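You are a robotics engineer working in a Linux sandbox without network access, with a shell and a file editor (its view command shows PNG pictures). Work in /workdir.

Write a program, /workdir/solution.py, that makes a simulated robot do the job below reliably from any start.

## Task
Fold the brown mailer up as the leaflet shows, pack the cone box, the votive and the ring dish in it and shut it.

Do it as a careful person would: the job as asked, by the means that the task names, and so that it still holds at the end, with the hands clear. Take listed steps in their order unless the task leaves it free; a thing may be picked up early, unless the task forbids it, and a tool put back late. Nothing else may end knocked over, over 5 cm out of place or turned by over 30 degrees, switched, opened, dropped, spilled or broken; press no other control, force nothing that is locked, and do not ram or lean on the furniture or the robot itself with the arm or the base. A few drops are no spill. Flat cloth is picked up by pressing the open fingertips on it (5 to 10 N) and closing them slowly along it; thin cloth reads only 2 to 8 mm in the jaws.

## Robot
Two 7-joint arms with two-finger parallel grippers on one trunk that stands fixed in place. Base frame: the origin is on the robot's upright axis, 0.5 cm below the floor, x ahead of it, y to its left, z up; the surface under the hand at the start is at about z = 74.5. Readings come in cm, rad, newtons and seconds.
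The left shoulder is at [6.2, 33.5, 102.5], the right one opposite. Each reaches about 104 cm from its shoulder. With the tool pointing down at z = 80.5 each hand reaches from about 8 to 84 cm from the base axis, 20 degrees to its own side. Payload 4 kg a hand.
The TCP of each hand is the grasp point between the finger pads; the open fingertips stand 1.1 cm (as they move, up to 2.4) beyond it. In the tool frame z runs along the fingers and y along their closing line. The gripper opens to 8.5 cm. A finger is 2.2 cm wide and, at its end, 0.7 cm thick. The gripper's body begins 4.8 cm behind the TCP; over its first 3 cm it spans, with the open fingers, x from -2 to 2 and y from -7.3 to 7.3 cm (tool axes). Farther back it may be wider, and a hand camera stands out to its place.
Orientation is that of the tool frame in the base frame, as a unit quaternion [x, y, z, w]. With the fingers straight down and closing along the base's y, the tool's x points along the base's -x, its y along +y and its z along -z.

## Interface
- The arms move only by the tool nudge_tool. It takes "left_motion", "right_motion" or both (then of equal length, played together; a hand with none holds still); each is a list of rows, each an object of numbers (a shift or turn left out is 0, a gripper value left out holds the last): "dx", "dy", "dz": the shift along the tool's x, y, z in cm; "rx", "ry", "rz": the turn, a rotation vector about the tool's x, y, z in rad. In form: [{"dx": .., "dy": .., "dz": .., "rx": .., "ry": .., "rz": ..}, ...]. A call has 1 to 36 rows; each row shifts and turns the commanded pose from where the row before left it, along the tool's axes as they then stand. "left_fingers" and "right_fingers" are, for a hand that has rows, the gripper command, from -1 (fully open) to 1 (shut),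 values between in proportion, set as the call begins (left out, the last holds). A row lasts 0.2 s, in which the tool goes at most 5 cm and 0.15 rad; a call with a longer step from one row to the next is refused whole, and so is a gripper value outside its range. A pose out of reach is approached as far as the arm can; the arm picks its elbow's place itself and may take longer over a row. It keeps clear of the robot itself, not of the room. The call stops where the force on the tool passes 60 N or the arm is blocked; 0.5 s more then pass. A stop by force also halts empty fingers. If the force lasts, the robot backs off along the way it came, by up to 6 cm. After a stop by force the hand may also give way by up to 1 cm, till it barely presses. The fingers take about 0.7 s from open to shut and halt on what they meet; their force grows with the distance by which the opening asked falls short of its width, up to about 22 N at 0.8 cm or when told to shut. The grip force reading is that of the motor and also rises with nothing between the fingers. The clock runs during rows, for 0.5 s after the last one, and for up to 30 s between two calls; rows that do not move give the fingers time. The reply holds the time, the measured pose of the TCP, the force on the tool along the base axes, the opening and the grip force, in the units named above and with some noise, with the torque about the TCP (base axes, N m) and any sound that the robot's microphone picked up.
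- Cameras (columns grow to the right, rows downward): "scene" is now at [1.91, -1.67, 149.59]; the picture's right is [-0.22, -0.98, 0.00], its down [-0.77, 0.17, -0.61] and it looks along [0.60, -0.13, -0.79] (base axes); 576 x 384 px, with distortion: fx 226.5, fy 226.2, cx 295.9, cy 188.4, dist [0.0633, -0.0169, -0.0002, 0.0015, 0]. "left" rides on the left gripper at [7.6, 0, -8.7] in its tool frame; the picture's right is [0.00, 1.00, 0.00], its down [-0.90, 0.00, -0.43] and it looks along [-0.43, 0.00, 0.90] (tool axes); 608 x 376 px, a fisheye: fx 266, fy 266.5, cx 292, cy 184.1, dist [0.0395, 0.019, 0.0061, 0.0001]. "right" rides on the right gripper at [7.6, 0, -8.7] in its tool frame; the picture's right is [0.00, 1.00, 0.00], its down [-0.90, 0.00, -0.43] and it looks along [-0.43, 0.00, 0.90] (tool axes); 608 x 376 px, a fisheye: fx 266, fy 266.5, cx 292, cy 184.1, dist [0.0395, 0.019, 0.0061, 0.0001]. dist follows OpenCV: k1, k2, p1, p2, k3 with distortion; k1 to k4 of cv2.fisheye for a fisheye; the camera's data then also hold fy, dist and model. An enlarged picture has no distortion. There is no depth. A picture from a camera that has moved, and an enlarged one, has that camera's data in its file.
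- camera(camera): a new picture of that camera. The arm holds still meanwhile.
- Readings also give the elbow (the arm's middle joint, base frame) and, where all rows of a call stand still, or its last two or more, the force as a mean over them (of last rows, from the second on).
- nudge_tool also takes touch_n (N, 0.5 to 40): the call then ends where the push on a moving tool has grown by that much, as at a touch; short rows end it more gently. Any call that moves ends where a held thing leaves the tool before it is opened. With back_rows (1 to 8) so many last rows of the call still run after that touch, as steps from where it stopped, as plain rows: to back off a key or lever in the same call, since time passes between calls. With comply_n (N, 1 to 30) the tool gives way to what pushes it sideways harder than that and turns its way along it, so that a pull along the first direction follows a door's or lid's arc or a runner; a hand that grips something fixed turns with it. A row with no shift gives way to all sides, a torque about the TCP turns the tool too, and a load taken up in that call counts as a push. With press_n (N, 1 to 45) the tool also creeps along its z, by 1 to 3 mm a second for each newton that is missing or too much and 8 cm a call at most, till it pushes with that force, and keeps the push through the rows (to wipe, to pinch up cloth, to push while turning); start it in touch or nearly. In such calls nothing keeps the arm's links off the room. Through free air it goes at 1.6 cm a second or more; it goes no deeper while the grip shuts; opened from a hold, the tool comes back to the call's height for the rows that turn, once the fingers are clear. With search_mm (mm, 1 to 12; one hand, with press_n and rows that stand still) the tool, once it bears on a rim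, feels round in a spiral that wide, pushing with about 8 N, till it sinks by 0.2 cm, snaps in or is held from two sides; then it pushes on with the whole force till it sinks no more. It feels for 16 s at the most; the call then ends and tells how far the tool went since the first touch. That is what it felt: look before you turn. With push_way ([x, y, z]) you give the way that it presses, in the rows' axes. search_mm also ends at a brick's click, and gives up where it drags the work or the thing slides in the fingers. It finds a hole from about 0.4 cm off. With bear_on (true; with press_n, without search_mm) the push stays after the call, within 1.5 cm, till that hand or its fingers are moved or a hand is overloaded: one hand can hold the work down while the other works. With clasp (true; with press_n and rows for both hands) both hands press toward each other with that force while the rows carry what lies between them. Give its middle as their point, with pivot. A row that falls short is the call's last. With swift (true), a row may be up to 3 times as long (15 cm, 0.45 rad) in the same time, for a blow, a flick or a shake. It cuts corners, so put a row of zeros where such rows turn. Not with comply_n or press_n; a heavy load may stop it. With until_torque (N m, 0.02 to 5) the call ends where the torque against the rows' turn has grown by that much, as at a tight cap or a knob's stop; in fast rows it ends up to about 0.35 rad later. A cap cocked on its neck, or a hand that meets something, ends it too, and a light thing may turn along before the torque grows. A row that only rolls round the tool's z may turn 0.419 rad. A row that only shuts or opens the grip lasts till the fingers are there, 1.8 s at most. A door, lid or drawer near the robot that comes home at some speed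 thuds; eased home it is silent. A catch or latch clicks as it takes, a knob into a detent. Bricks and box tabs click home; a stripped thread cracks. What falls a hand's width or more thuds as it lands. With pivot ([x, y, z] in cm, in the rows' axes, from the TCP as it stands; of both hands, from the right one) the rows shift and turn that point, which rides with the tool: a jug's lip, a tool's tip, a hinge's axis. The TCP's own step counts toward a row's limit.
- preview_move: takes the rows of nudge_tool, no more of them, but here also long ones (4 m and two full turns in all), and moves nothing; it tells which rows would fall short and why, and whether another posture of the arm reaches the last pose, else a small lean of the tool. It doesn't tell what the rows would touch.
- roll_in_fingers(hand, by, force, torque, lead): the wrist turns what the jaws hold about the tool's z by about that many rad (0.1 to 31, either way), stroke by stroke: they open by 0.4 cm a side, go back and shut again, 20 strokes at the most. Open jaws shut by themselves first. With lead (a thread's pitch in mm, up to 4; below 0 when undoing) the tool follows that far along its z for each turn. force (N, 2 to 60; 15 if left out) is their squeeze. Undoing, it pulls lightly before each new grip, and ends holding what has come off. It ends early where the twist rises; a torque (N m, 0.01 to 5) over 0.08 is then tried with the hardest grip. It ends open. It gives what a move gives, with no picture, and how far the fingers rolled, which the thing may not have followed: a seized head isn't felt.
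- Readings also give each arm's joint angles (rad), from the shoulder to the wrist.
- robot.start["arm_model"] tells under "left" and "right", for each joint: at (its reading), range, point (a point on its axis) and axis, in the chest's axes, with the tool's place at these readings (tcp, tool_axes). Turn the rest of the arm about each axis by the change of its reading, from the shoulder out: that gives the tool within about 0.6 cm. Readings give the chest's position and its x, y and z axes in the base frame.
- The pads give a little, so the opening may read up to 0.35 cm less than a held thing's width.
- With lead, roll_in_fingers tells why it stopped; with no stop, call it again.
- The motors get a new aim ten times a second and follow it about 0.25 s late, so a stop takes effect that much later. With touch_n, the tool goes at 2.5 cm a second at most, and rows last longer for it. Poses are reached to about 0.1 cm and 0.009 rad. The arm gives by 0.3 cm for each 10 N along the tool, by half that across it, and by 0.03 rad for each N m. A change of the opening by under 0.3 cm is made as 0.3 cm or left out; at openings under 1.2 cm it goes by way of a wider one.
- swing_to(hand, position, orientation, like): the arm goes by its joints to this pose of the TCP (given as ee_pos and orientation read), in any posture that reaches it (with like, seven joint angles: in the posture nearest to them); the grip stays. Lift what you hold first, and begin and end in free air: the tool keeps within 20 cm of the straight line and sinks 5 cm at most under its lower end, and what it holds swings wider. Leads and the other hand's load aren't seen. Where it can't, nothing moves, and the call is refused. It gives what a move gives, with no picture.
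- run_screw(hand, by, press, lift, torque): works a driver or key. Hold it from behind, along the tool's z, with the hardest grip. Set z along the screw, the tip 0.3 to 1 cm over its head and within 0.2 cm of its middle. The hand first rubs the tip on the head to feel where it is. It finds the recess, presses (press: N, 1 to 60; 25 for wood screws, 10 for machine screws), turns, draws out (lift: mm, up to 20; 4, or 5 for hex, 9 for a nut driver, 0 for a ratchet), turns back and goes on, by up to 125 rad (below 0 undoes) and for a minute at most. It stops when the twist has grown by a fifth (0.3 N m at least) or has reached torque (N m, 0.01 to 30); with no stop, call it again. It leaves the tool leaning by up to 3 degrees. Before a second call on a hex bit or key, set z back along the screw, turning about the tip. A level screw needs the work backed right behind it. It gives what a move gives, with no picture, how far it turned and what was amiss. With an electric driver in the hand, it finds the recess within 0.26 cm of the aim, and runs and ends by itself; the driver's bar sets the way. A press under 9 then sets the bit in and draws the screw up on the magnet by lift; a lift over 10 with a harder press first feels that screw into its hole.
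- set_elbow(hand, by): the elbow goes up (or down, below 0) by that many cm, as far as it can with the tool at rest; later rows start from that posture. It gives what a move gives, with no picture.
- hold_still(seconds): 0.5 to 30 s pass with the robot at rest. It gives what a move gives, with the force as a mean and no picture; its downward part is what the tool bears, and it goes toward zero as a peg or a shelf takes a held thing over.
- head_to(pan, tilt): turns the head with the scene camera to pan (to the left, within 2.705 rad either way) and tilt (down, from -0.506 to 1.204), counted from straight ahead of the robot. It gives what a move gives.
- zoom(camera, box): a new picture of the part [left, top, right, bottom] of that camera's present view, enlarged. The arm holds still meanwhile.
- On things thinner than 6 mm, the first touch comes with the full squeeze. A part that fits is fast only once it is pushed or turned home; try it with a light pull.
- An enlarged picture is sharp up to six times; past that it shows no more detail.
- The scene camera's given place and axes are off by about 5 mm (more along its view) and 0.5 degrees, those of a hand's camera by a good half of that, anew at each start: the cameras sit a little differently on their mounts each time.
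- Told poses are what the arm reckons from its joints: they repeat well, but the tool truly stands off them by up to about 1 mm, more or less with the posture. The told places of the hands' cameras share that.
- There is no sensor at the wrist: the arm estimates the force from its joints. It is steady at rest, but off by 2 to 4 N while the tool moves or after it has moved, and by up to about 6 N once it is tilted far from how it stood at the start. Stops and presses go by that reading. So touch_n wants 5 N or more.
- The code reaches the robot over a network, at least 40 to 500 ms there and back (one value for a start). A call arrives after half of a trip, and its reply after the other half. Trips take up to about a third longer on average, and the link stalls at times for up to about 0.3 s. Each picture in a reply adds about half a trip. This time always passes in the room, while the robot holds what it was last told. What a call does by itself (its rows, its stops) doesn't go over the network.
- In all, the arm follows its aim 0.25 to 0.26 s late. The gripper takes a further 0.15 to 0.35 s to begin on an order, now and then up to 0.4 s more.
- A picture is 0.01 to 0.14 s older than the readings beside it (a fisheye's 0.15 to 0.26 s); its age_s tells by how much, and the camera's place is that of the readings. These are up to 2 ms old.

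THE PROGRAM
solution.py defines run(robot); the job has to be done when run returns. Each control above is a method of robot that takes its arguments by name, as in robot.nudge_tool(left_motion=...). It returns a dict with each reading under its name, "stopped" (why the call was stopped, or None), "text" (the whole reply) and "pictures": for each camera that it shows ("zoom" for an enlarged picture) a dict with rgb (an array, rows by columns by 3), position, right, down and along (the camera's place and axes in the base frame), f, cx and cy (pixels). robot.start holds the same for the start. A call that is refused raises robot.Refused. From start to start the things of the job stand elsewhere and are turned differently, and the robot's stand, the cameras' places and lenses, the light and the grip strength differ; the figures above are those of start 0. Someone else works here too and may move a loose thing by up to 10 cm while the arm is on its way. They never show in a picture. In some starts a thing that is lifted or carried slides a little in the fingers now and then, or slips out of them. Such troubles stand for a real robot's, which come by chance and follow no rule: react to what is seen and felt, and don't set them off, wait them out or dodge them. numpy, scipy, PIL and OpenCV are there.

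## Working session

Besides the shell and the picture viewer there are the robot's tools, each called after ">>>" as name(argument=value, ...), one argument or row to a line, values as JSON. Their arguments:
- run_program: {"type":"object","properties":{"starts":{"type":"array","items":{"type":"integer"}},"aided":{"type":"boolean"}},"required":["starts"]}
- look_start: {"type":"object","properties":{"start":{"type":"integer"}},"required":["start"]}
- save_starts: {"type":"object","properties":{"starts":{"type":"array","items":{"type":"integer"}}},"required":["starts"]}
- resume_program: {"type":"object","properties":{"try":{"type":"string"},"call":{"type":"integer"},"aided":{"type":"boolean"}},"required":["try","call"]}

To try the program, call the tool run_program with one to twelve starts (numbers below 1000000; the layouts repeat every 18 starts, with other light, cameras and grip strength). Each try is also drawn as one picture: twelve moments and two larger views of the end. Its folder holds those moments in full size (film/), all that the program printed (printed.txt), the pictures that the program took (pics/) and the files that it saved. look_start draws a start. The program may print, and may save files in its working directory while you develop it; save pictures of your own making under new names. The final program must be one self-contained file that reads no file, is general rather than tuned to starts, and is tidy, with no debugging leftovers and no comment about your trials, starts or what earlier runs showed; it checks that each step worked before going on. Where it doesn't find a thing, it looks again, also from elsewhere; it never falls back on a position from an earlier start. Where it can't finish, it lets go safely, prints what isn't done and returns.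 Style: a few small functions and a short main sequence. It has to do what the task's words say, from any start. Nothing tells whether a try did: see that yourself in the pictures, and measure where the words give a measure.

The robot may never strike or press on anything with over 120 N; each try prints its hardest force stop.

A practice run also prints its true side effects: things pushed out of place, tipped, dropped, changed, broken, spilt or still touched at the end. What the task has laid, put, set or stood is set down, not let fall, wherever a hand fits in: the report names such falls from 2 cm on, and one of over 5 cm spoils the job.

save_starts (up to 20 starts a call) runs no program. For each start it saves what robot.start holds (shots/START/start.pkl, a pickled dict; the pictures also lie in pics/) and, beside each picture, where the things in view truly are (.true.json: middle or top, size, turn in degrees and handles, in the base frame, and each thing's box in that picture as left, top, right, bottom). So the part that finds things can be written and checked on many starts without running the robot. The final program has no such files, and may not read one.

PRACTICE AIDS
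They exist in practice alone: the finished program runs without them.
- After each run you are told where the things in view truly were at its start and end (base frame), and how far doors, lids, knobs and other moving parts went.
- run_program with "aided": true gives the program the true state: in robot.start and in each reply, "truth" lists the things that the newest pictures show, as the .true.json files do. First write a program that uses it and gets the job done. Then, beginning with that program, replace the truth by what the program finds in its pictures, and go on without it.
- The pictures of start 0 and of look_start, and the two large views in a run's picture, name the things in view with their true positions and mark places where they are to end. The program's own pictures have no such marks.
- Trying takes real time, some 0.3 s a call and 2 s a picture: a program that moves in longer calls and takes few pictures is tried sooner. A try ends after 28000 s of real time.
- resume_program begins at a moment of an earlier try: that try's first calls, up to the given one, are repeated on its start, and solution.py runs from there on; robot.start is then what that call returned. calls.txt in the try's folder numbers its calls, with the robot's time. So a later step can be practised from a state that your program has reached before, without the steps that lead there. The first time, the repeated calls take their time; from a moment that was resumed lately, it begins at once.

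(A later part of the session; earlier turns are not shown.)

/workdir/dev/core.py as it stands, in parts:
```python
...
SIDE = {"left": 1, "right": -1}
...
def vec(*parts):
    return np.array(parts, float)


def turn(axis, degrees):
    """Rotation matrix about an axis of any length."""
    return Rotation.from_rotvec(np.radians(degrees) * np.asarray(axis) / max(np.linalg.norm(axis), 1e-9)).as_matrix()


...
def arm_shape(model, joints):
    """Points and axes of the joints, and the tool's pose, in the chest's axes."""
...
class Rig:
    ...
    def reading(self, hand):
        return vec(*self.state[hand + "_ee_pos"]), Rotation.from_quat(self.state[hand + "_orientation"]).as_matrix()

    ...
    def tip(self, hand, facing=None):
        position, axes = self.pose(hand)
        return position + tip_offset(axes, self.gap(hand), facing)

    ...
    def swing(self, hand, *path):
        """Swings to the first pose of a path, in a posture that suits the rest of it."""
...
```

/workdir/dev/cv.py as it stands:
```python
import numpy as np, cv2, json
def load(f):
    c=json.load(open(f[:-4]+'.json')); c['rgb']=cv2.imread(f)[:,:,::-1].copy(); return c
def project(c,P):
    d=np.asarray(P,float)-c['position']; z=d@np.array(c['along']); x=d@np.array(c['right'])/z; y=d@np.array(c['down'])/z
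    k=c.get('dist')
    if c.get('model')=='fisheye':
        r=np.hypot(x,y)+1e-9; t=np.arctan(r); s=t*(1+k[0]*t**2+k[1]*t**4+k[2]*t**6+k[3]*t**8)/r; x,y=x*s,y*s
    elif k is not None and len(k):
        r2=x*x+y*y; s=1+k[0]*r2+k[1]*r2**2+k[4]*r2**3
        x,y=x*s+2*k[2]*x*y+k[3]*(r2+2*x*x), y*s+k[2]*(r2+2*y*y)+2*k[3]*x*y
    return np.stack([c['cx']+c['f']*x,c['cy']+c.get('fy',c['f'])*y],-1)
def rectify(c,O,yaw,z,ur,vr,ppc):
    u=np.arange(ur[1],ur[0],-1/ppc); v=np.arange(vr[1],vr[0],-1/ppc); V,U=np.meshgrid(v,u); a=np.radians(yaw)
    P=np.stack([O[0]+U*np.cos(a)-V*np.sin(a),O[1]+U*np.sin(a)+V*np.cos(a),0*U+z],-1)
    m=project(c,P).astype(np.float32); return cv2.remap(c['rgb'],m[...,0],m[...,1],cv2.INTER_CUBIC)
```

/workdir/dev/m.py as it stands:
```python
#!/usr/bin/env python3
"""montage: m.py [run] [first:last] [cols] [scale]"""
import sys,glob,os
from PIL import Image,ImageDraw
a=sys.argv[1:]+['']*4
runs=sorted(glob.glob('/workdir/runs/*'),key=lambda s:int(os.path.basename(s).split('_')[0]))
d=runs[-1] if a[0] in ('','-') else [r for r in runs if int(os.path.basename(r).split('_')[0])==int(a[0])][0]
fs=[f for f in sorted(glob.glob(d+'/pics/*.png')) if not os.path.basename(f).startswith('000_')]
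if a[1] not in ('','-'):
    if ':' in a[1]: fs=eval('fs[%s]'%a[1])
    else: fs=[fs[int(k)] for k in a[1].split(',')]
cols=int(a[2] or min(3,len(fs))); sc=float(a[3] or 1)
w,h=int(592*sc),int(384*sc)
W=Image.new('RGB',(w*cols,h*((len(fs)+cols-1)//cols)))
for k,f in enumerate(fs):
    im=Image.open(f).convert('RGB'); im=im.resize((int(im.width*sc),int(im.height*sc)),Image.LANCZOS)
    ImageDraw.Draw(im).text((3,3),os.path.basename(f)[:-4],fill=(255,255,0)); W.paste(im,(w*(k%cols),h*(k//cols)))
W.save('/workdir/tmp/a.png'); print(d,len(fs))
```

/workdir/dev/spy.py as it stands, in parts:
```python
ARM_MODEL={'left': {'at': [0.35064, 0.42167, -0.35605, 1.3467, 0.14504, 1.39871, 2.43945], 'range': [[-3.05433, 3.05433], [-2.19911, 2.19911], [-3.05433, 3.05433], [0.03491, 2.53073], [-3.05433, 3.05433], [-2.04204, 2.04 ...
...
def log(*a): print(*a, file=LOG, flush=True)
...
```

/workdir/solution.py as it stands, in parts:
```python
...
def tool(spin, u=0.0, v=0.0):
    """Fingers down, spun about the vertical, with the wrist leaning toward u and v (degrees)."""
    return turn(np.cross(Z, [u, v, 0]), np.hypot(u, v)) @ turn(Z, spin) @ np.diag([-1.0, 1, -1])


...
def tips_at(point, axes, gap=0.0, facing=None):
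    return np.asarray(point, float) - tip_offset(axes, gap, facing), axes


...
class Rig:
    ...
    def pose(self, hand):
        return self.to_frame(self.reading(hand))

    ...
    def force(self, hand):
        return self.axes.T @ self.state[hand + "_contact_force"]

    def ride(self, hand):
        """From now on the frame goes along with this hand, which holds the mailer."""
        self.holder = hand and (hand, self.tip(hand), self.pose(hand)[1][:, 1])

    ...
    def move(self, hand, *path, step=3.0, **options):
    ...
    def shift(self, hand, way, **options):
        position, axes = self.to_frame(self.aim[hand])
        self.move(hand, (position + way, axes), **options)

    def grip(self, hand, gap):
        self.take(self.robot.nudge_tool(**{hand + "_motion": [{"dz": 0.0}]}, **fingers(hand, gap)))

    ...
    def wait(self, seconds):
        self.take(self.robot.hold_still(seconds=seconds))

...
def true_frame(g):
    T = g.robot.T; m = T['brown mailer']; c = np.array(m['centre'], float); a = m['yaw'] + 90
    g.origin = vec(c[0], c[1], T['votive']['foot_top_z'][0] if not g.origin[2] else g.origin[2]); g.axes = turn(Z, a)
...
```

```bash
cd /workdir; dev/l 33 | cut -c1-200; sed -n '/^def trial/,$p' runs/033_start0/solution.py
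cat > dev/t2.py <<'E'
def trial(g):
    g.wait(0.5); true_frame(g); g.ride('left')
    h='right'
    g.grip(h,1.5)
    ax=tool(0,u=-20)
    g.move(h,tips_at((-0.5,-8.95,1.6),ax,1.5),step=0.4)
    for k in range(14):
        g.shift(h,-0.3*Z,step=0.2)
        if g.force(h)[2]>30 or 'click' in g.state['text']: break
    g.move(h,g.pose(h))
    g.shift(h,-0.25*Y)
    g.grip(h,0)
    for k in range(14):
        g.shift(h,-0.3*Z,step=0.2)
        if g.force(h)[2]>48 : break
    g.wait(3)
    g.move(h,g.pose(h))
    g.grip(h,3)
    g.wait(1)
E
dev/b t2 169
```

```text
/workdir/runs/033_start0
71 trial W l[-0.9,9.3,2.2]w0.92 F[1,-6,-1] r[7.3,-1.6,0.4]w8.67 F[-2,-1,40] fw=82 lfe=90 liw=123 low=90 lwt=57 M=0.0,0.0,0.2y0t0
72 trial G l[-0.9,9.2,2.2]w1.65 F[1,-0,-2] liw=120 lwt=54
73 trial  l[2.6,9.3,2.7]w1.67 F[-2,-0,-0] liw=122 lwt=52
74 trial  l[2.6,9.4,2.1]w1.65 F[3,0,1] lwt=55
75 trial  l[2.6,9.4,1.8]w1.65 F[2,1,2] liw=121 lwt=56
76 trial  l[2.7,9.4,1.7]w1.65 F[2,-1,1]
77 trial  l[2.7,9.4,1.4]w1.65 F[2,0,2]
78 trial  l[2.7,9.3,1.1]w1.65 F[-0,0,2]
79 trial  l[2.7,9.4,1.0]w1.65 F[1,-1,3]
80 trial  l[2.7,9.3,1.0]w1.65 F[-1,2,7] liw=120 lwt=57
81 trial  l[2.7,9.3,0.9]w1.65 F[-2,2,8]
85 trial G l[2.7,9.3,0.9]w1.27 F[-1,1,8] lwt=59
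86 trial G l[2.7,9.2,0.9]w0.92 F[-2,1,6] fw=83 liw=119 lwt=60
87 trial W l[2.7,9.2,0.9]w0.92 F[-2,1,7] r[7.3,-1.6,0.4]w8.67 F[-1,-1,39] lwt=61
88 trial G l[2.7,9.2,1.1]w3.05 F[2,1,1] fw=82 liw=115 lwt=53
89 rise  l[2.7,9.4,11.5]w3.05 F[2,2,-0] fw=79 lfe=87 liw=74 low=53 lwt=33
90 trial W l[2.8,9.4,11.5]w3.05 F[2,1,-1] r[7.3,-1.6,0.4]w8.67 F[-2,-1,40]
def trial(g):
    g.wait(0.5); true_frame(g); g.ride('right')
    g.grip('left',1.6)
    def f(u,z,lean,v=9.1): return tips_at((u,v,z),tool(180,u=lean),1.6)
    g.move('left',f(2.5,2.4,-30),step=0.5)
    for z in (1.8,1.5,1.3,1.1,0.9,0.7,0.5,0.3):
        g.move('left',f(2.5,z,-30),step=0.1)
    g.robot.camera(camera='left')
    shot(g,(0,9,4),10)
    g.grip('left',1.2)
    g.grip('left',0)
    g.wait(1)
    g.grip('left',3)
    rise(g,'left',12)
    g.wait(1)
    g.robot.camera(camera='left')
    g.robot.camera(camera='right')

N0=70
```

>>> resume_program(
  try="045_start0",
  call=169,
  aided=true,
)

```text
start 0: the program ran to its end; ended at 484 s after 25 calls; force stops 0; side effects: mailer is still touched; mailer left back ear is still touched; mailer right inner is still touched; mailer left side is still touched; picture: runs/048_start0/film.png
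truly, at the start (base frame, cm): brown mailer middle [46.7, -16.1, 74.7], turned -86.0 degrees; cone box middle [60.7, -36.4, 75.5], turned -120.0 degrees; brown mailer inside top [47.1, -16.1, 74.8], turned -86.0 degrees; votive middle [53.0, 10.9, 75.6], turned -176.0 degrees; ring dish middle [70.8, -34.3, 75.4], turned 152.0 degrees; drain pin middle [47.6, 18.8, 77.3], turned -89.0 degrees; drain pin middle [42.8, 18.7, 77.3], turned -89.0 degrees; brown mailer left inner wall middle [45.2, 3.2, 74.7], turned to 0.0 degrees (shut 90.0, open 0.0); drain pin middle [52.4, 18.9, 77.3], turned -89.0 degrees; brown mailer left wall top middle [45.5, -0.1, 74.7], turned to 0.0 degrees (shut 90.0, open 0.0); pin block middle [47.6, 18.8, 75.6], turned -89.0 degrees; brown mailer left outer wall middle [45.7, -3.5, 74.7], turned to 0.0 degrees (shut 90.0, open 0.0); brown mailer left back ear middle [54.8, -3.5, 74.7], turned to 0.0 degrees (shut 90.0, open 0.0); brown mailer left front ear middle [36.7, -4.8, 74.7], turned to -0.0 degrees (shut 90.0, open 0.0); brown mailer right inner wall middle [48.1, -35.4, 74.7], turned to 0.0 degrees (shut 90.0, open 0.0); planter core middle [45.4, 26.2, 76.7], turned 91.0 degrees
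truly, at the end (base frame, cm): brown mailer middle [47.6, -16.9, 74.7], turned -88.0 degrees; cone box middle [60.7, -36.4, 75.5], turned -120.0 degrees; brown mailer inside top [48.0, -16.9, 74.8], turned -88.0 degrees; votive middle [53.0, 10.9, 75.6], turned -176.0 degrees; ring dish middle [70.8, -34.3, 75.4], turned 152.0 degrees; brown mailer right outer wall middle [48.0, -26.5, 77.8], turned to 89.7 degrees (shut 90.0, open 0.0); brown mailer left back ear middle [50.6, -7.6, 77.5], turned to 90.9 degrees (shut 90.0, open 0.0); brown mailer right inner wall middle [47.9, -25.3, 78.3], turned to 114.7 degrees (shut 90.0, open 0.0); brown mailer right front ear middle [44.1, -26.3, 78.0], turned to 89.5 degrees (shut 90.0, open 0.0); brown mailer right wall top middle [47.9, -26.2, 81.0], turned to 53.2 degrees (shut 90.0, open 0.0); brown mailer left outer wall middle [47.1, -4.3, 74.7], turned to 0.2 degrees (shut 90.0, open 0.0); brown mailer left front ear middle [43.4, -7.6, 77.9], turned to 86.4 degrees (shut 90.0, open 0.0); brown mailer left wall top middle [47.0, -0.9, 74.7], turned to 0.5 degrees (shut 90.0, open 0.0); brown mailer left inner wall middle [46.9, 2.2, 75.8], turned to 21.8 degrees (shut 90.0, open 0.0); brown mailer back wall middle [53.7, -16.7, 77.8], turned to 91.0 degrees (shut 90.0, open 0.0); brown mailer front wall middle [41.1, -17.1, 77.7], turned to 82.4 degrees (shut 90.0, open 0.0)
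truly, parts that move: brown mailer left inner wall turns from 90 (shut) to 0 (open) degrees: 0 at the start, 0 to 21.8 on the way, 21.8 at the end; brown mailer left wall top turns from 90 (shut) to 0 (open) degrees: 0 at the start, 0 to 0.5 on the way, 0.5 at the end; brown mailer left outer wall turns from 90 (shut) to 0 (open) degrees: 0 at the start, 0 to 0.4 on the way, 0.2 at the end; brown mailer left back ear turns from 90 (shut) to 0 (open) degrees: 0 at the start, 0 to 90.9 on the way, 90.9 at the end; brown mailer left front ear turns from 90 (shut) to 0 (open) degrees: -0 at the start, -0 to 86.4 on the way, 86.4 at the end; brown mailer right inner wall turns from 90 (shut) to 0 (open) degrees: 0 at the start, 0 to 122.1 on the way, 114.7 at the end; brown mailer right front ear turns from 90 (shut) to 0 (open) degrees: 90 at the start, 89.5 to 90 on the way, 89.5 at the end; brown mailer right outer wall turns from 90 (shut) to 0 (open) degrees: 90.4 at the start, 89.7 to 90.5 on the way, 89.7 at the end
```

```bash
cd /workdir; dev/l | cut -c1-200
```

```text
/workdir/runs/048_start0
170 trial W l[2.2,9.2,0.5]w0.32 F[-1,4,30] r[-3.2,-9.1,1.3]w1.16 F[-0,0,1] bw=91 fw=82 lbe=91 lfe=86 liw=22 rfe=90 riw=121 row=90 rwt=56 M=0.0,0.0,0.2y0t0
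171 trial G r[-3.2,-9.1,1.3]w1.51 F[0,1,0] riw=120 rwt=54
172 trial  r[-0.5,-8.9,1.6]w1.57 F[-1,2,0] riw=122 rwt=50
173 trial  r[-0.6,-8.9,1.4]w1.57 F[1,-1,3] riw=121 rwt=51
174 trial  r[-0.6,-8.9,1.1]w1.59 F[1,-1,3]
175 trial  r[-0.6,-8.9,0.8]w1.59 F[1,-1,3] rwt=52
176 trial  r[-0.6,-8.9,0.6]w1.59 F[-1,-0,8]
177 trial  r[-0.6,-8.9,0.5]w1.59 F[-2,-1,14]
178 trial  r[-0.6,-8.9,0.5]w1.59 F[-4,-1,19]
179 trial  r[-0.7,-8.9,0.5]w1.73 F[-5,-1,26]
180 trial  r[-0.6,-8.8,0.5]w1.84 F[-8,-0,34]
181 trial  r[-0.6,-8.9,0.5]w1.59 F[-0,-3,3]
182 trial  r[-0.6,-8.9,0.5]w1.59 F[-1,0,4]
183 trial G r[-0.6,-9.2,0.6]w0.97 F[1,-0,6] riw=122 rwt=57
184 trial  r[-0.6,-9.2,0.6]w0.97 F[-1,-2,13] riw=121 rwt=59
185 trial  r[-0.6,-9.2,0.6]w0.97 F[-2,-3,20] riw=120
186 trial  r[-0.6,-9.2,0.6]w0.97 F[-4,-3,27] rwt=60
187 trial  r[-0.6,-9.2,0.6]w0.97 F[-7,-3,33] riw=119
188 trial  r[-0.6,-9.2,0.6]w0.97 F[-8,-3,40] rwt=61
189 trial  r[-0.6,-9.2,0.6]w0.97 F[-9,-4,45] riw=118
190 trial  r[-0.6,-9.2,0.6]w0.97 F[-11,-5,52] rwt=62
191 trial W l[2.2,9.2,0.5]w0.32 F[1,2,28] r[-0.6,-9.2,0.5]w0.97 F[-11,-5,50]
192 trial  r[-0.6,-9.2,0.5]w0.92 F[2,-1,4]
193 trial G r[-0.7,-9.1,0.6]w3.08 F[0,2,1] riw=114 rwt=53
194 trial W l[2.2,9.2,0.5]w0.32 F[0,3,30] r[-0.7,-9.2,0.7]w3.08 F[0,1,1] riw=115
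```

```bash
cd /workdir; cat > dev/t2.py <<'E'
def trial(g):
    g.wait(0.5); true_frame(g); g.ride('left')
    h='right'
    def push(F):
        for k in range(14):
            g.shift(h,-0.3*Z,step=0.2); log('    z %.2f top %.1f grip %.1f'%(g.tip(h)[2], g.robot.T['brown mailer right wall top']['now'],g.state['right_grasp_force']))
            if g.force(h)[2]>F: break
    g.grip(h,1.5)
    ax=tool(0)
    g.move(h,tips_at((0,-8.9,0.5),ax,1.5),step=0.4)
    push(20)
    g.move(h,tips_at((0,-9.2,0.9),ax,1.5),step=0.4)
    g.grip(h,0)
    push(50)
    g.wait(3)
    g.move(h,g.pose(h))
    g.grip(h,3)
    g.wait(1)
E
dev/b t2 169
```

```text
(no output)
```

>>> resume_program(
  try="045_start0",
  call=169,
  aided=true,
)

```text
start 0: the program ran to its end; ended at 488 s after 26 calls; force stops 0; side effects: mailer is still touched; mailer left back ear is still touched; mailer right inner is still touched; mailer left side is still touched; picture: runs/049_start0/film.png
truly, at the start (base frame, cm): brown mailer middle [46.7, -16.1, 74.7], turned -86.0 degrees; cone box middle [60.7, -36.4, 75.5], turned -120.0 degrees; brown mailer inside top [47.1, -16.1, 74.8], turned -86.0 degrees; votive middle [53.0, 10.9, 75.6], turned -176.0 degrees; ring dish middle [70.8, -34.3, 75.4], turned 152.0 degrees; drain pin middle [47.6, 18.8, 77.3], turned -89.0 degrees; drain pin middle [42.8, 18.7, 77.3], turned -89.0 degrees; brown mailer left inner wall middle [45.2, 3.2, 74.7], turned to 0.0 degrees (shut 90.0, open 0.0); drain pin middle [52.4, 18.9, 77.3], turned -89.0 degrees; brown mailer left wall top middle [45.5, -0.1, 74.7], turned to 0.0 degrees (shut 90.0, open 0.0); pin block middle [47.6, 18.8, 75.6], turned -89.0 degrees; brown mailer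 left outer wall middle [45.7, -3.5, 74.7], turned to 0.0 degrees (shut 90.0, open 0.0); brown mailer left back ear middle [54.8, -3.5, 74.7], turned to 0.0 degrees (shut 90.0, open 0.0); brown mailer left front ear middle [36.7, -4.8, 74.7], turned to -0.0 degrees (shut 90.0, open 0.0); brown mailer right inner wall middle [48.1, -35.4, 74.7], turned to 0.0 degrees (shut 90.0, open 0.0); planter core middle [45.4, 26.2, 76.7], turned 91.0 degrees
truly, at the end (base frame, cm): brown mailer middle [47.6, -16.9, 74.7], turned -88.0 degrees; cone box middle [60.7, -36.4, 75.5], turned -120.0 degrees; brown mailer inside top [48.0, -16.9, 74.8], turned -88.0 degrees; votive middle [53.0, 10.9, 75.6], turned -176.0 degrees; ring dish middle [70.8, -34.3, 75.4], turned 152.0 degrees; brown mailer right outer wall middle [48.0, -26.5, 77.8], turned to 89.7 degrees (shut 90.0, open 0.0); brown mailer right inner wall middle [48.0, -25.4, 78.2], turned to 113.0 degrees (shut 90.0, open 0.0); brown mailer left back ear middle [50.6, -7.6, 77.5], turned to 90.9 degrees (shut 90.0, open 0.0); brown mailer right wall top middle [48.0, -26.2, 81.0], turned to 56.4 degrees (shut 90.0, open 0.0); brown mailer right front ear middle [44.2, -26.3, 78.0], turned to 89.5 degrees (shut 90.0, open 0.0); brown mailer left outer wall middle [47.2, -4.3, 74.7], turned to 0.3 degrees (shut 90.0, open 0.0); brown mailer left front ear middle [43.5, -7.7, 77.9], turned to 86.4 degrees (shut 90.0, open 0.0); brown mailer left wall top middle [47.0, -0.9, 74.7], turned to 0.5 degrees (shut 90.0, open 0.0); brown mailer left inner wall middle [46.9, 2.2, 75.8], turned to 21.8 degrees (shut 90.0, open 0.0); brown mailer back wall middle [53.7, -16.7, 77.8], turned to 90.9 degrees (shut 90.0, open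 0.0); brown mailer left lid wing middle [53.3, -6.0, 86.9], turned to 0.1 degrees (shut 90.0, open 0.0)
truly, parts that move: brown mailer left inner wall turns from 90 (shut) to 0 (open) degrees: 0 at the start, 0 to 21.8 on the way, 21.8 at the end; brown mailer left wall top turns from 90 (shut) to 0 (open) degrees: 0 at the start, 0 to 0.5 on the way, 0.5 at the end; brown mailer left outer wall turns from 90 (shut) to 0 (open) degrees: 0 at the start, 0 to 1.6 on the way, 0.3 at the end; brown mailer left back ear turns from 90 (shut) to 0 (open) degrees: 0 at the start, 0 to 91 on the way, 90.9 at the end; brown mailer left front ear turns from 90 (shut) to 0 (open) degrees: -0 at the start, -0 to 86.4 on the way, 86.4 at the end; brown mailer right inner wall turns from 90 (shut) to 0 (open) degrees: 0 at the start, 0 to 122.1 on the way, 113 at the end; brown mailer right front ear turns from 90 (shut) to 0 (open) degrees: 90 at the start, 89.5 to 90 on the way, 89.5 at the end; brown mailer right outer wall turns from 90 (shut) to 0 (open) degrees: 90.4 at the start, 89.7 to 90.4 on the way, 89.7 at the end
```

```bash
cd /workdir; dev/l | cut -c1-200
```

```text
/workdir/runs/049_start0
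170 trial W l[2.2,9.2,0.5]w0.32 F[-1,5,31] r[-3.2,-9.1,1.3]w1.16 F[-0,-0,1] bw=91 fw=82 lbe=91 lfe=86 liw=22 rfe=90 riw=121 row=90 rwt=56 M=0.0,0.0,0.2y0t0
171 trial G r[-3.2,-9.1,1.3]w1.51 F[0,1,0] riw=120 rwt=54
172 trial  r[-0.1,-9.0,0.4]w1.59 F[-2,1,2] riw=121 rwt=51
173 push  r[-0.1,-8.9,0.3]w1.65 F[-2,-0,2]
    z 0.31 top 51.2 grip 2.1
174 push  r[-0.1,-8.9,0.2]w1.65 F[-1,-0,7]
    z 0.22 top 51.2 grip 1.8
175 push  r[-0.1,-8.9,0.2]w1.65 F[-2,-1,12]
    z 0.21 top 51.2 grip 2.2
176 push  r[-0.1,-8.9,0.2]w1.67 F[-4,-1,18]
    z 0.18 top 51.3 grip 2.5
177 push  r[-0.1,-8.9,0.1]w1.81 F[-6,-1,25]
    z 0.13 top 51.3 grip 6.1
178 trial  r[0.0,-9.1,0.8]w1.49 F[-1,-0,-0] low=1 riw=122 rwt=53 M=0.0,0.0,0.5y0t1
   ! stopped in row 5 (right hand): the held thing left the tool; the commanded pose is now the measured one
179 trial  r[0.0,-9.2,0.8]w1.51 F[-2,1,-1] rwt=54
180 trial G r[0.0,-9.2,0.9]w0.92 F[2,-1,-1] low=2 riw=121 rwt=58 M=0.0,0.0,0.5y0t2
181 push  r[0.0,-9.3,0.7]w0.92 F[1,-2,1] low=1 riw=120 rwt=59 M=0.0,0.0,0.2y0t1
    z 0.69 top 59.4 grip 22.1
182 push  r[-0.1,-9.2,0.4]w0.92 F[1,-4,2] low=0 rwt=60 M=0.0,0.0,0.2y0t0
    z 0.41 top 60.0 grip 22.4
183 push  r[-0.1,-9.2,0.4]w0.92 F[-1,-4,8] riw=119
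    z 0.36 top 60.2 grip 21.5
184 push  r[-0.1,-9.2,0.4]w0.92 F[-3,-5,15]
    z 0.38 top 60.3 grip 21.9
185 push  r[-0.1,-9.2,0.4]w0.92 F[-5,-5,22]
    z 0.38 top 60.5 grip 21.9
186 push  r[0.0,-9.2,0.4]w0.92 F[-7,-5,28] rwt=61
    z 0.38 top 60.9 grip 21.5
187 push  r[0.0,-9.2,0.2]w0.92 F[-5,-5,31] riw=118 rwt=62
    z 0.23 top 61.7 grip 21.3
188 push  r[0.0,-9.2,0.2]w0.92 F[-7,-6,36] riw=117 rwt=63
    z 0.21 top 62.7 grip 22.2
189 push  r[0.0,-9.2,0.2]w0.92 F[-8,-6,43] riw=116 rwt=64
    z 0.19 top 63.6 grip 21.7
190 push  r[0.0,-9.2,0.2]w0.92 F[-9,-4,48] riw=115 rwt=65
    z 0.18 top 64.6 grip 21.9
191 push  r[0.0,-9.2,0.2]w0.92 F[-12,-6,57]
    z 0.18 top 65.3 grip 22.1
192 trial W l[2.2,9.2,0.5]w0.32 F[2,2,29] r[0.0,-9.2,0.2]w0.92 F[-11,-6,57] riw=114 rwt=66
193 trial  r[0.0,-9.2,0.3]w0.92 F[3,-0,0] riw=115 rwt=65
194 trial G r[-0.1,-9.3,0.3]w3.05 F[-0,-0,2] riw=113 rwt=57
195 trial W l[2.2,9.2,0.5]w0.32 F[0,3,31] r[0.0,-9.3,0.3]w3.05 F[1,-0,1] rwt=56
```

```bash
cd /workdir
grep -E '^(175|176|177|180|184) ' runs/045_start0/joints.txt
cat > tmp/q.py <<'E'
import sys,re; sys.path.insert(0,'dev')
exec(open('dev/core.py').read()); exec(open('dev/spy.py').readline())
np.set_printoptions(precision=2,suppress=True)
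O=vec(47.6,-16.85,74.5); A=turn(Z,2)
for l in open('runs/045_start0/joints.txt'):
    if l.split()[0] in ('175','176','177','180','184'):
        for h,q in zip(SIDE,re.findall(r' [lr] ([-\d.,]+) e',l)):
            P,ax,t,R=arm_shape(ARM_MODEL[h],np.array(q.split(','),float))
            f=lambda p:(p+[0,0,102.47]-O)@A
            R=A.T@R
            print(l.split()[0],h,'tcp',f(t),'x',R[:,0],'z',R[:,2],'wrist',f(P[5]),'j5',f(P[4]),'elbow',f(P[3]))
print(tool(-25,v=28).T)
E
python3 tmp/q.py
```

```text
175 press_side S l 0.38,0.82,-0.58,1.46,0.13,0.59,2.72 e 35,22,132 r 0.50,0.59,0.43,2.20,-0.73,0.33,-2.57 e 27,-22,137
176 press_side  l 0.51,1.02,-0.56,1.14,0.17,0.68,2.70 e 37,16,125 r 0.42,0.59,0.38,2.19,-0.76,0.34,-2.53 e 28,-24,137
177 press_side T l 0.50,1.03,-0.57,1.15,0.17,0.66,2.71 e 38,16,124 r 0.41,0.59,0.37,2.20,-0.77,0.34,-2.51 e 28,-24,137
180 press_side  l 0.50,1.04,-0.57,1.15,0.17,0.64,2.71 e 38,16,124 r 0.39,0.59,0.36,2.20,-0.78,0.34,-2.50 e 28,-24,137
184 press_side  l 0.49,1.06,-0.58,1.15,0.17,0.62,2.72 e 38,16,123 r 0.37,0.59,0.34,2.20,-0.79,0.33,-2.49 e 28,-25,137
175 left tcp [-0.03  0.71 13.14] x [-0.91  0.37 -0.21] z [ 0.01 -0.47 -0.88] wrist [-0.34 15.27 40.45] j5 [-4.3  23.33 46.09] elbow [-11.64  39.56  56.93]
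175 right tcp [-3.71 -9.44  3.77] x [-0.99 -0.   -0.14] z [ 0.14  0.   -0.99] wrist [-8.1  -9.47 34.4 ] j5 [-12.39  -7.64  43.91] elbow [-20.75  -4.62  62.78]
176 left tcp [ 3.03 -7.68  9.91] x [-0.9   0.37 -0.21] z [-0.   -0.49 -0.87] wrist [ 3.09  7.6  36.82] j5 [-1.12 16.15 41.45] elbow [-9.   33.33 50.28]
176 right tcp [-3.33 -9.82  3.64] x [-0.99  0.03 -0.14] z [ 0.14  0.03 -0.99] wrist [ -7.61 -10.92  34.27] j5 [-11.82  -9.18  43.84] elbow [-20.04  -6.36  62.8 ]
177 left tcp [ 3.05 -7.71  9.38] x [-0.9   0.37 -0.21] z [-0.   -0.5  -0.86] wrist [ 3.21  7.87 36.13] j5 [-0.92 16.39 40.87] elbow [-8.63 33.53 49.93]
177 right tcp [-3.91 -9.75  3.45] x [-0.99  0.02 -0.13] z [ 0.13  0.04 -0.99] wrist [ -7.89 -11.06  34.11] j5 [-11.98  -9.35  43.73] elbow [-19.97  -6.58  62.8 ]
180 left tcp [ 3.28 -8.02  8.95] x [-0.91  0.36 -0.22] z [ 0.   -0.51 -0.86] wrist [ 3.28  7.83 35.54] j5 [-0.81 16.33 40.36] elbow [-8.44 33.42 49.57]
180 right tcp [-3.85 -9.99  3.42] x [-0.99  0.03 -0.13] z [ 0.13  0.05 -0.99] wrist [ -7.85 -11.49  34.07] j5 [-11.9   -9.79  43.71] elbow [-19.81  -7.03  62.8 ]
184 left tcp [ 3.56 -8.15  8.11] x [-0.91  0.36 -0.22] z [-0.   -0.52 -0.85] wrist [ 3.64  8.03 34.49] j5 [-0.38 16.5  39.43] elbow [-7.9  33.52 48.84]
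184 right tcp [-3.64 -9.99  3.37] x [-0.99  0.04 -0.13] z [ 0.14  0.05 -0.99] wrist [ -7.83 -11.68  33.99] j5 [-11.84 -10.06  43.66] elbow [-19.68  -7.47  62.81]
[[-0.91  0.37 -0.2 ]
 [ 0.42  0.8  -0.43]
 [ 0.   -0.47 -0.88]]
```

```bash
cd /workdir; cat > dev/t2.py <<'E'
def trial(g):
    g.swing('left',tips_at((0,16,14),tool(180)))
    g.grip('left',0)
    g.swing('right',tips_at((0,-9,26),tool(270,v=-55)))
    g.robot.camera(camera='right')
    g.robot.zoom(camera='right',box=[160,0,440,190])
    g.move('left',tips_at((0,16,14),tool(90)))
    g.robot.camera(camera='right')
    log(g.origin,g.axes)
E
dev/b t2 0
```

```text
(no output)
```

>>> run_program(
  starts=[0],
  aided=true,
)

```text
start 0: the program ran to its end; ended at 21 s after 3 calls; force stops 0; side effects: none; picture: runs/050_start0/film.png
truly, at the start (base frame, cm): brown mailer middle [46.7, -16.1, 74.7], turned -86.0 degrees; cone box middle [60.7, -36.4, 75.5], turned -120.0 degrees; brown mailer inside top [47.1, -16.1, 74.8], turned -86.0 degrees; votive middle [53.0, 10.9, 75.6], turned -176.0 degrees; ring dish middle [70.8, -34.3, 75.4], turned 152.0 degrees; drain pin middle [47.6, 18.8, 77.3], turned -89.0 degrees; drain pin middle [42.8, 18.7, 77.3], turned -89.0 degrees; brown mailer left inner wall middle [45.2, 3.2, 74.7], turned to 0.0 degrees (shut 90.0, open 0.0); drain pin middle [52.4, 18.9, 77.3], turned -89.0 degrees; brown mailer left wall top middle [45.5, -0.1, 74.7], turned to 0.0 degrees (shut 90.0, open 0.0); pin block middle [47.6, 18.8, 75.6], turned -89.0 degrees; brown mailer left outer wall middle [45.7, -3.5, 74.7], turned to 0.0 degrees (shut 90.0, open 0.0); brown mailer left back ear middle [54.8, -3.5, 74.7], turned to 0.0 degrees (shut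 90.0, open 0.0); brown mailer left front ear middle [36.7, -4.8, 74.7], turned to -0.0 degrees (shut 90.0, open 0.0); brown mailer right inner wall middle [48.1, -35.4, 74.7], turned to 0.0 degrees (shut 90.0, open 0.0); planter core middle [45.4, 26.2, 76.7], turned 91.0 degrees
truly, at the end (base frame, cm): brown mailer middle [46.7, -16.1, 74.7], turned -86.0 degrees; cone box middle [60.7, -36.4, 75.5], turned -120.0 degrees; brown mailer inside top [47.1, -16.1, 74.8], turned -86.0 degrees; votive middle [53.0, 10.9, 75.6], turned -176.0 degrees; ring dish middle [70.8, -34.3, 75.4], turned 152.0 degrees; brown mailer left wall top middle [45.5, -0.1, 74.7], turned to 0.0 degrees (shut 90.0, open 0.0); brown mailer left inner wall middle [45.2, 3.2, 74.7], turned to 0.0 degrees (shut 90.0, open 0.0); brown mailer left outer wall middle [45.7, -3.5, 74.7], turned to 0.0 degrees (shut 90.0, open 0.0); brown mailer left back ear middle [54.8, -3.5, 74.7], turned to 0.0 degrees (shut 90.0, open 0.0); brown mailer left front ear middle [36.7, -4.8, 74.7], turned to -0.0 degrees (shut 90.0, open 0.0); drain pin middle [47.6, 18.8, 77.3], turned -89.0 degrees; drain pin middle [42.8, 18.7, 77.3], turned -89.0 degrees; drain pin middle [52.4, 18.9, 77.3], turned -89.0 degrees; pin block middle [47.6, 18.8, 75.6], turned -89.0 degrees; brown mailer back wall middle [55.8, -15.4, 74.7], turned to -0.0 degrees (shut 90.0, open 0.0); brown mailer front wall middle [37.5, -16.8, 74.7], turned to 0.0 degrees (shut 90.0, open 0.0)
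truly, parts that move: brown mailer left inner wall turns from 90 (shut) to 0 (open) degrees: 0 at the start, 0 to 0 on the way, 0 at the end; brown mailer left wall top turns from 90 (shut) to 0 (open) degrees: 0 at the start, 0 to 0 on the way, 0 at the end; brown mailer left outer wall turns from 90 (shut) to 0 (open) degrees: 0 at the start, 0 to 0 on the way, 0 at the end; brown mailer left back ear turns from 90 (shut) to 0 (open) degrees: 0 at the start, 0 to 0 on the way, 0 at the end; brown mailer left front ear turns from 90 (shut) to 0 (open) degrees: -0 at the start, -0 to -0 on the way, -0 at the end; brown mailer right inner wall turns from 90 (shut) to 0 (open) degrees: 0 at the start, 0 to 0 on the way, 0 at the end; brown mailer back wall turns from 90 (shut) to 0 (open) degrees: -0 at the start, -0 to -0 on the way, -0 at the end; brown mailer front wall turns from 90 (shut) to 0 (open) degrees: 0 at the start, 0 to 0 on the way, 0 at the end
```

```bash
cd /workdir; dev/l | cut -c1-200; dev/m.py - - 2 1.1
```

```text
/workdir/runs/050_start0
1 trial S l[0.0,16.0,15.3]w8.53 F[0,2,0] M=0.0,0.0,0.2y0t0
2 trial G l[0.0,16.0,14.0]w0.00 F[-0,1,0]
3 trial S r[-0.8,-14.2,24.3]w8.53 F[-1,-2,1]
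   ! the right forearm leant on something, up to 50 N | stopped (right hand): the arm was blocked; the commanded pose is now the measured one
Traceback (most recent call last):
  File "solution.py", line 470, in run
    try: trial(g)
         ~~~~~^^^
  File "solution.py", line 475, in trial
    g.swing('right',tips_at((0,-9,26),tool(270,v=-55)))
    ~~~~~~~^^^^^^^^^^^^^^^^^^^^^^^^^^^^^^^^^^^^^^^^^^^^
  File "solution.py", line 202, in swing
    raise Trouble(f"the {hand} arm was stopped: {self.state['stopped']}")
<run_path>.Trouble: the right arm was stopped: stopped (right hand): the arm was blocked; the commanded pose is now the measured one
Traceback (most recent call last):
AttributeError: '_idat' object has no attribute 'fileno'

During handling of the above exception, another exception occurred:

Traceback (most recent call last):
  File "/workdir/dev/m.py", line 18, in <module>
    W.save('/workdir/tmp/a.png'); print(d,len(fs))
    ~~~~~~^^^^^^^^^^^^^^^^^^^^^^
ValueError: cannot write empty image
```

View /workdir/tmp/a.png

```bash
cd /workdir; cat > dev/t2.py <<'E'
def trial(g):
    g.grip('right',0)
    g.swing('right',tips_at((0,-2,12),tool(180)))
    g.swing('left',tips_at((0,20,22),tool(90,v=85)))
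    g.robot.camera(camera='left')
    log(g.reading('right'))
    g.move('right',tips_at((0,-2,12),tool(270)))
    g.robot.camera(camera='left')
    log(g.reading('right'))
E
dev/b t2 0
```

```text
(no output)
```

>>> run_program(
  starts=[0],
  aided=true,
)

```text
start 0: the program ran to its end; ended at 18 s after 6 calls; force stops 0; side effects: none; picture: runs/051_start0/film.png
truly, at the start (base frame, cm): brown mailer middle [46.7, -16.1, 74.7], turned -86.0 degrees; cone box middle [60.7, -36.4, 75.5], turned -120.0 degrees; brown mailer inside top [47.1, -16.1, 74.8], turned -86.0 degrees; votive middle [53.0, 10.9, 75.6], turned -176.0 degrees; ring dish middle [70.8, -34.3, 75.4], turned 152.0 degrees; drain pin middle [47.6, 18.8, 77.3], turned -89.0 degrees; drain pin middle [42.8, 18.7, 77.3], turned -89.0 degrees; brown mailer left inner wall middle [45.2, 3.2, 74.7], turned to 0.0 degrees (shut 90.0, open 0.0); drain pin middle [52.4, 18.9, 77.3], turned -89.0 degrees; brown mailer left wall top middle [45.5, -0.1, 74.7], turned to 0.0 degrees (shut 90.0, open 0.0); pin block middle [47.6, 18.8, 75.6], turned -89.0 degrees; brown mailer left outer wall middle [45.7, -3.5, 74.7], turned to 0.0 degrees (shut 90.0, open 0.0); brown mailer left back ear middle [54.8, -3.5, 74.7], turned to 0.0 degrees (shut 90.0, open 0.0); brown mailer left front ear middle [36.7, -4.8, 74.7], turned to -0.0 degrees (shut 90.0, open 0.0); brown mailer right inner wall middle [48.1, -35.4, 74.7], turned to 0.0 degrees (shut 90.0, open 0.0); planter core middle [45.4, 26.2, 76.7], turned 91.0 degrees
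truly, at the end (base frame, cm): brown mailer middle [46.7, -16.1, 74.7], turned -86.0 degrees; cone box middle [60.7, -36.4, 75.5], turned -120.0 degrees; brown mailer inside top [47.1, -16.1, 74.8], turned -86.0 degrees; votive middle [53.0, 10.9, 75.6], turned -176.0 degrees; ring dish middle [70.8, -34.3, 75.4], turned 152.0 degrees; brown mailer back wall middle [55.8, -15.4, 74.7], turned to -0.0 degrees (shut 90.0, open 0.0); brown mailer front wall middle [37.5, -16.8, 74.7], turned to 0.0 degrees (shut 90.0, open 0.0); brown mailer right outer wall middle [47.6, -28.7, 74.7], turned to 0.0 degrees (shut 90.0, open 0.0); brown mailer right back ear middle [56.6, -27.4, 74.7], turned to 0.0 degrees (shut 90.0, open 0.0); brown mailer right front ear middle [38.5, -28.7, 74.7], turned to -0.0 degrees (shut 90.0, open 0.0); brown mailer right wall top middle [47.9, -32.1, 74.7], turned to 0.0 degrees (shut 90.0, open 0.0); brown mailer left outer wall middle [45.7, -3.5, 74.7], turned to 0.0 degrees (shut 90.0, open 0.0); brown mailer left back ear middle [54.8, -3.5, 74.7], turned to 0.0 degrees (shut 90.0, open 0.0); brown mailer left front ear middle [36.7, -4.8, 74.7], turned to -0.0 degrees (shut 90.0, open 0.0); brown mailer left inner wall middle [45.2, 3.2, 74.7], turned to 0.0 degrees (shut 90.0, open 0.0); brown mailer right inner wall middle [48.1, -35.4, 74.7], turned to 0.0 degrees (shut 90.0, open 0.0)
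truly, parts that move: brown mailer left inner wall turns from 90 (shut) to 0 (open) degrees: 0 at the start, 0 to 0 on the way, 0 at the end; brown mailer left wall top turns from 90 (shut) to 0 (open) degrees: 0 at the start, 0 to 0 on the way, 0 at the end; brown mailer left outer wall turns from 90 (shut) to 0 (open) degrees: 0 at the start, 0 to 0 on the way, 0 at the end; brown mailer left back ear turns from 90 (shut) to 0 (open) degrees: 0 at the start, 0 to 0 on the way, 0 at the end; brown mailer left front ear turns from 90 (shut) to 0 (open) degrees: -0 at the start, -0 to -0 on the way, -0 at the end; brown mailer right inner wall turns from 90 (shut) to 0 (open) degrees: 0 at the start, 0 to 0 on the way, 0 at the end; brown mailer back wall turns from 90 (shut) to 0 (open) degrees: -0 at the start, -0 to -0 on the way, -0 at the end; brown mailer front wall turns from 90 (shut) to 0 (open) degrees: 0 at the start, 0 to 0 on the way, 0 at the end
```

```bash
cd /workdir; dev/l | cut -c1-200; dev/m.py - - 2 1.1
```

```text
/workdir/runs/051_start0
1 trial G r[-2.2,-25.2,30.8]w0.00 F[0,0,0] M=0.0,0.0,0.2y0t0
2 trial S r[0.0,-2.0,12.0]w0.00 F[-2,-1,-0]
3 trial S l[0.0,21.3,22.1]w8.53 F[-1,-1,-2]
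(array([ 46.81, -18.14,  88.89]), array([[ 1.  ,  0.07,  0.  ],
       [ 0.07, -1.  ,  0.  ],
       [ 0.  ,  0.  , -1.  ]]))
5 trial  r[0.0,-2.0,12.0]w0.00 F[1,-1,1]
(array([ 46.82, -18.09,  88.87]), array([[-0.07,  1.  ,  0.  ],
       [ 1.  ,  0.07, -0.  ],
       [-0.  ,  0.  , -1.  ]]))
/workdir/runs/051_start0 2
```

```bash
cd /workdir; cat > tmp/q.py <<'E'
import sys,glob; sys.path.insert(0,'dev')
from cv import *
out=[]
for f in sorted(glob.glob('runs/051_start0/pics/*left.png'))[1:]:
    c=load(f); tip=np.array([46.81,-18.14,88.89-2.41]); U=np.array([0.9976,0.07,0]); ppc=20
    s=np.arange(30,-2,-1/ppc); x=np.arange(-11,11,1/ppc); Xx,S=np.meshgrid(x,s)
    P=tip+Xx[...,None]*U+S[...,None]*np.array([0,0,1.])
    m=project(c,P).astype(np.float32); im=cv2.remap(c['rgb'],m[...,0],m[...,1],cv2.INTER_CUBIC)
    im=(255*(im/255.)**0.6).astype(np.uint8)
    for k in range(-10,11,2):
        for j in range(0,30,2): cv2.circle(im,(int((k+11)*ppc),int((30-j)*ppc)),2 if k==0 or j%10==0 else 1,(255,0,0),-1)
    out.append(im)
cv2.imwrite('tmp/a.png',np.hstack(out)[:,:,::-1])
E
python3 tmp/q.py
```

```text
(no output)
```

View /workdir/tmp/a.png

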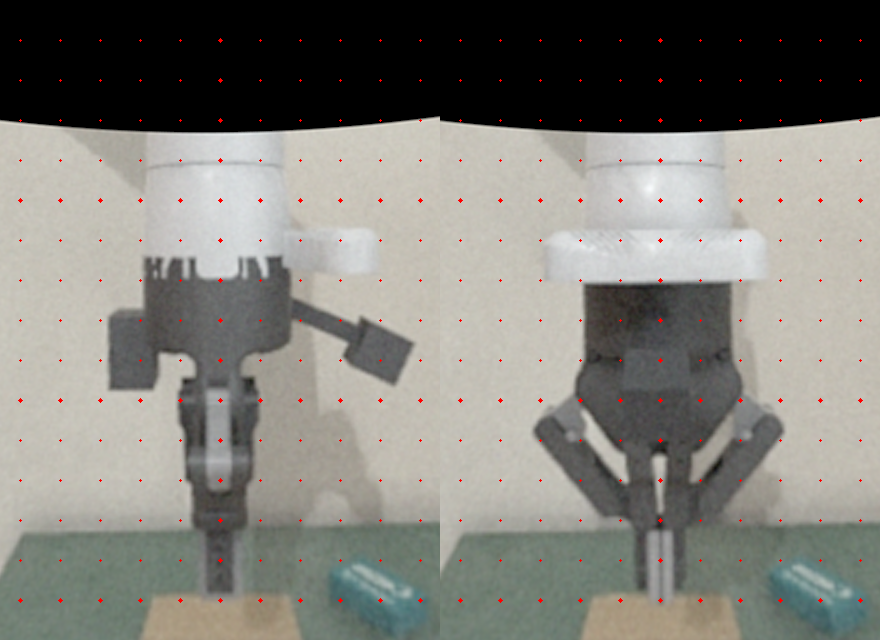

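```bash
cd /workdir
cat > tmp/lay.py <<'E'
import json,glob,pickle,numpy as np
L=[]
for s in range(18):
    T={}
    for f in glob.glob(f'/workdir/shots/{s}/pics/*.true.json'):
        d=json.load(open(f)); d=d if isinstance(d,list) else d.get('things',d)
        for t in d: T[t['name']]=t
    L.append(T)
if __name__=='__main__':
  for s,T in enumerate(L):
    m=T.get('brown mailer') or T.get('brown mailer inside')
    if not m: print(s,list(T)); continue
    c=np.array(m.get('centre') or m.get('top')); a=np.radians(m['yaw']+90); A=np.array([[np.cos(a),-np.sin(a)],[np.sin(a),np.cos(a)]])
    f=lambda n: np.round((np.array(T[n]['centre'])[:2]-c[:2])@A).astype(int).tolist() if n in T else None
    w=[np.round(c[:2]+A@[-15,v]).astype(int).tolist() for v in (9.2,-9.2)]
    print(s,c,round(np.degrees(a)),'vot',f('votive'),'box',f('cone box'),'dish',f('ring dish'),'wrists',w,[round(np.hypot(p[0]-6.2,p[1]-y)) for p,y in zip(w,(33.5,-33.5))])
E
python3 tmp/lay.py
cat > dev/t2.py <<'E'
def trial(g):
    g.wait(0.5); true_frame(g); g.ride('left')
    h='right'
    def push(F):
        for k in range(14):
            g.shift(h,-0.3*Z,step=0.2); log('    z %.2f top %.1f grip %.1f'%(g.tip(h)[2], g.robot.T['brown mailer right wall top']['now'],g.state['right_grasp_force']))
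            if g.force(h)[2]>F: break
    g.grip(h,1.5)
    ax=tool(0,u=-35)
    g.move(h,tips_at((3.5,-9.0,2.0),ax,1.5),step=0.4)
    g.shift(h,-0.2*Y)
    g.grip(h,1.0)
    push(45)
    g.wait(1)
    g.move(h,g.pose(h))
    g.grip(h,3)
    g.wait(1)
E
dev/b t2 169
```

```text
0 [ 46.7 -16.1  74.7] 4 vot [8, 26] box [13, -21] dish [23, -20] wrists [[31, -8], [32, -26]] [48, 27]
1 [ 36.2 -20.2  73.7] -38 vot [13, 25] box [37, -5] dish [21, -21] wrists [[30, -4], [19, -18]] [44, 20]
2 [ 39.8 -21.   73.4] -7 vot [24, 33] box [19, -23] dish [33, -17] wrists [[26, -10], [24, -28]] [48, 19]
3 [47.5 -6.5 75.1] 13 vot [31, 18] box [12, -28] dish [20, -25] wrists [[31, -1], [35, -19]] [42, 32]
4 [ 45.5 -16.1  74. ] -17 vot [20, 20] box [15, -29] dish [26, -20] wrists [[34, -3], [28, -21]] [46, 25]
5 [45.1 -9.6 73.7] -13 vot [25, 20] box [3, -29] dish [32, -20] wrists [[33, 3], [28, -15]] [41, 29]
6 [ 39.6 -19.4  74.7] 2 vot [18, 24] box [10, -22] dish [19, -20] wrists [[24, -11], [25, -29]] [48, 19]
7 [ 47.3 -18.9  74. ] -5 vot [21, 30] box [9, -28] dish [20, -21] wrists [[33, -8], [32, -27]] [49, 27]
8 [33.3 -9.2 73.2] -16 vot [18, 21] box [28, -19] dish [20, -26] wrists [[21, 4], [16, -14]] [33, 22]
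9 [43.4 -7.1 74.6] -32 vot [12, 26] box [12, -22] dish [39, -5] wrists [[36, 9], [26, -7]] [39, 33]
10 [55.3 20.2 73.5] 19 vot [12, 28] box [16, -20] dish [30, -17] wrists [[38, 24], [44, 7]] [33, 55]
11 [43.4 -7.4 74.7] 23 vot [24, 24] box [11, -30] dish [27, -19] wrists [[26, -5], [33, -22]] [43, 29]
12 [56.   1.7 73.2] 17 vot [22, 22] box [18, -27] dish [-9, -32] wrists [[39, 6], [44, -11]] [43, 44]
13 [55.6  1.9 73.7] -7 vot [15, 19] box [11, -29] dish [19, -23] wrists [[42, 13], [40, -5]] [41, 44]
14 [ 51.  -18.6  74.3] -35 vot [8, 29] box [13, -23] dish [23, -19] wrists [[44, -2], [33, -18]] [52, 31]
15 [ 51.7 -11.8  74.2] 16 vot [27, 17] box [-6, -30] dish [12, -29] wrists [[35, -7], [40, -25]] [50, 35]
16 [ 38.3 -24.8  73.9] 28 vot [24, 18] box [-14, -21] dish [13, -27] wrists [[21, -24], [29, -40]] [59, 24]
17 [ 44.2 -16.2  74.9] -29 vot [14, 31] box [15, -21] dish [29, -15] wrists [[36, -1], [27, -17]] [46, 27]
```

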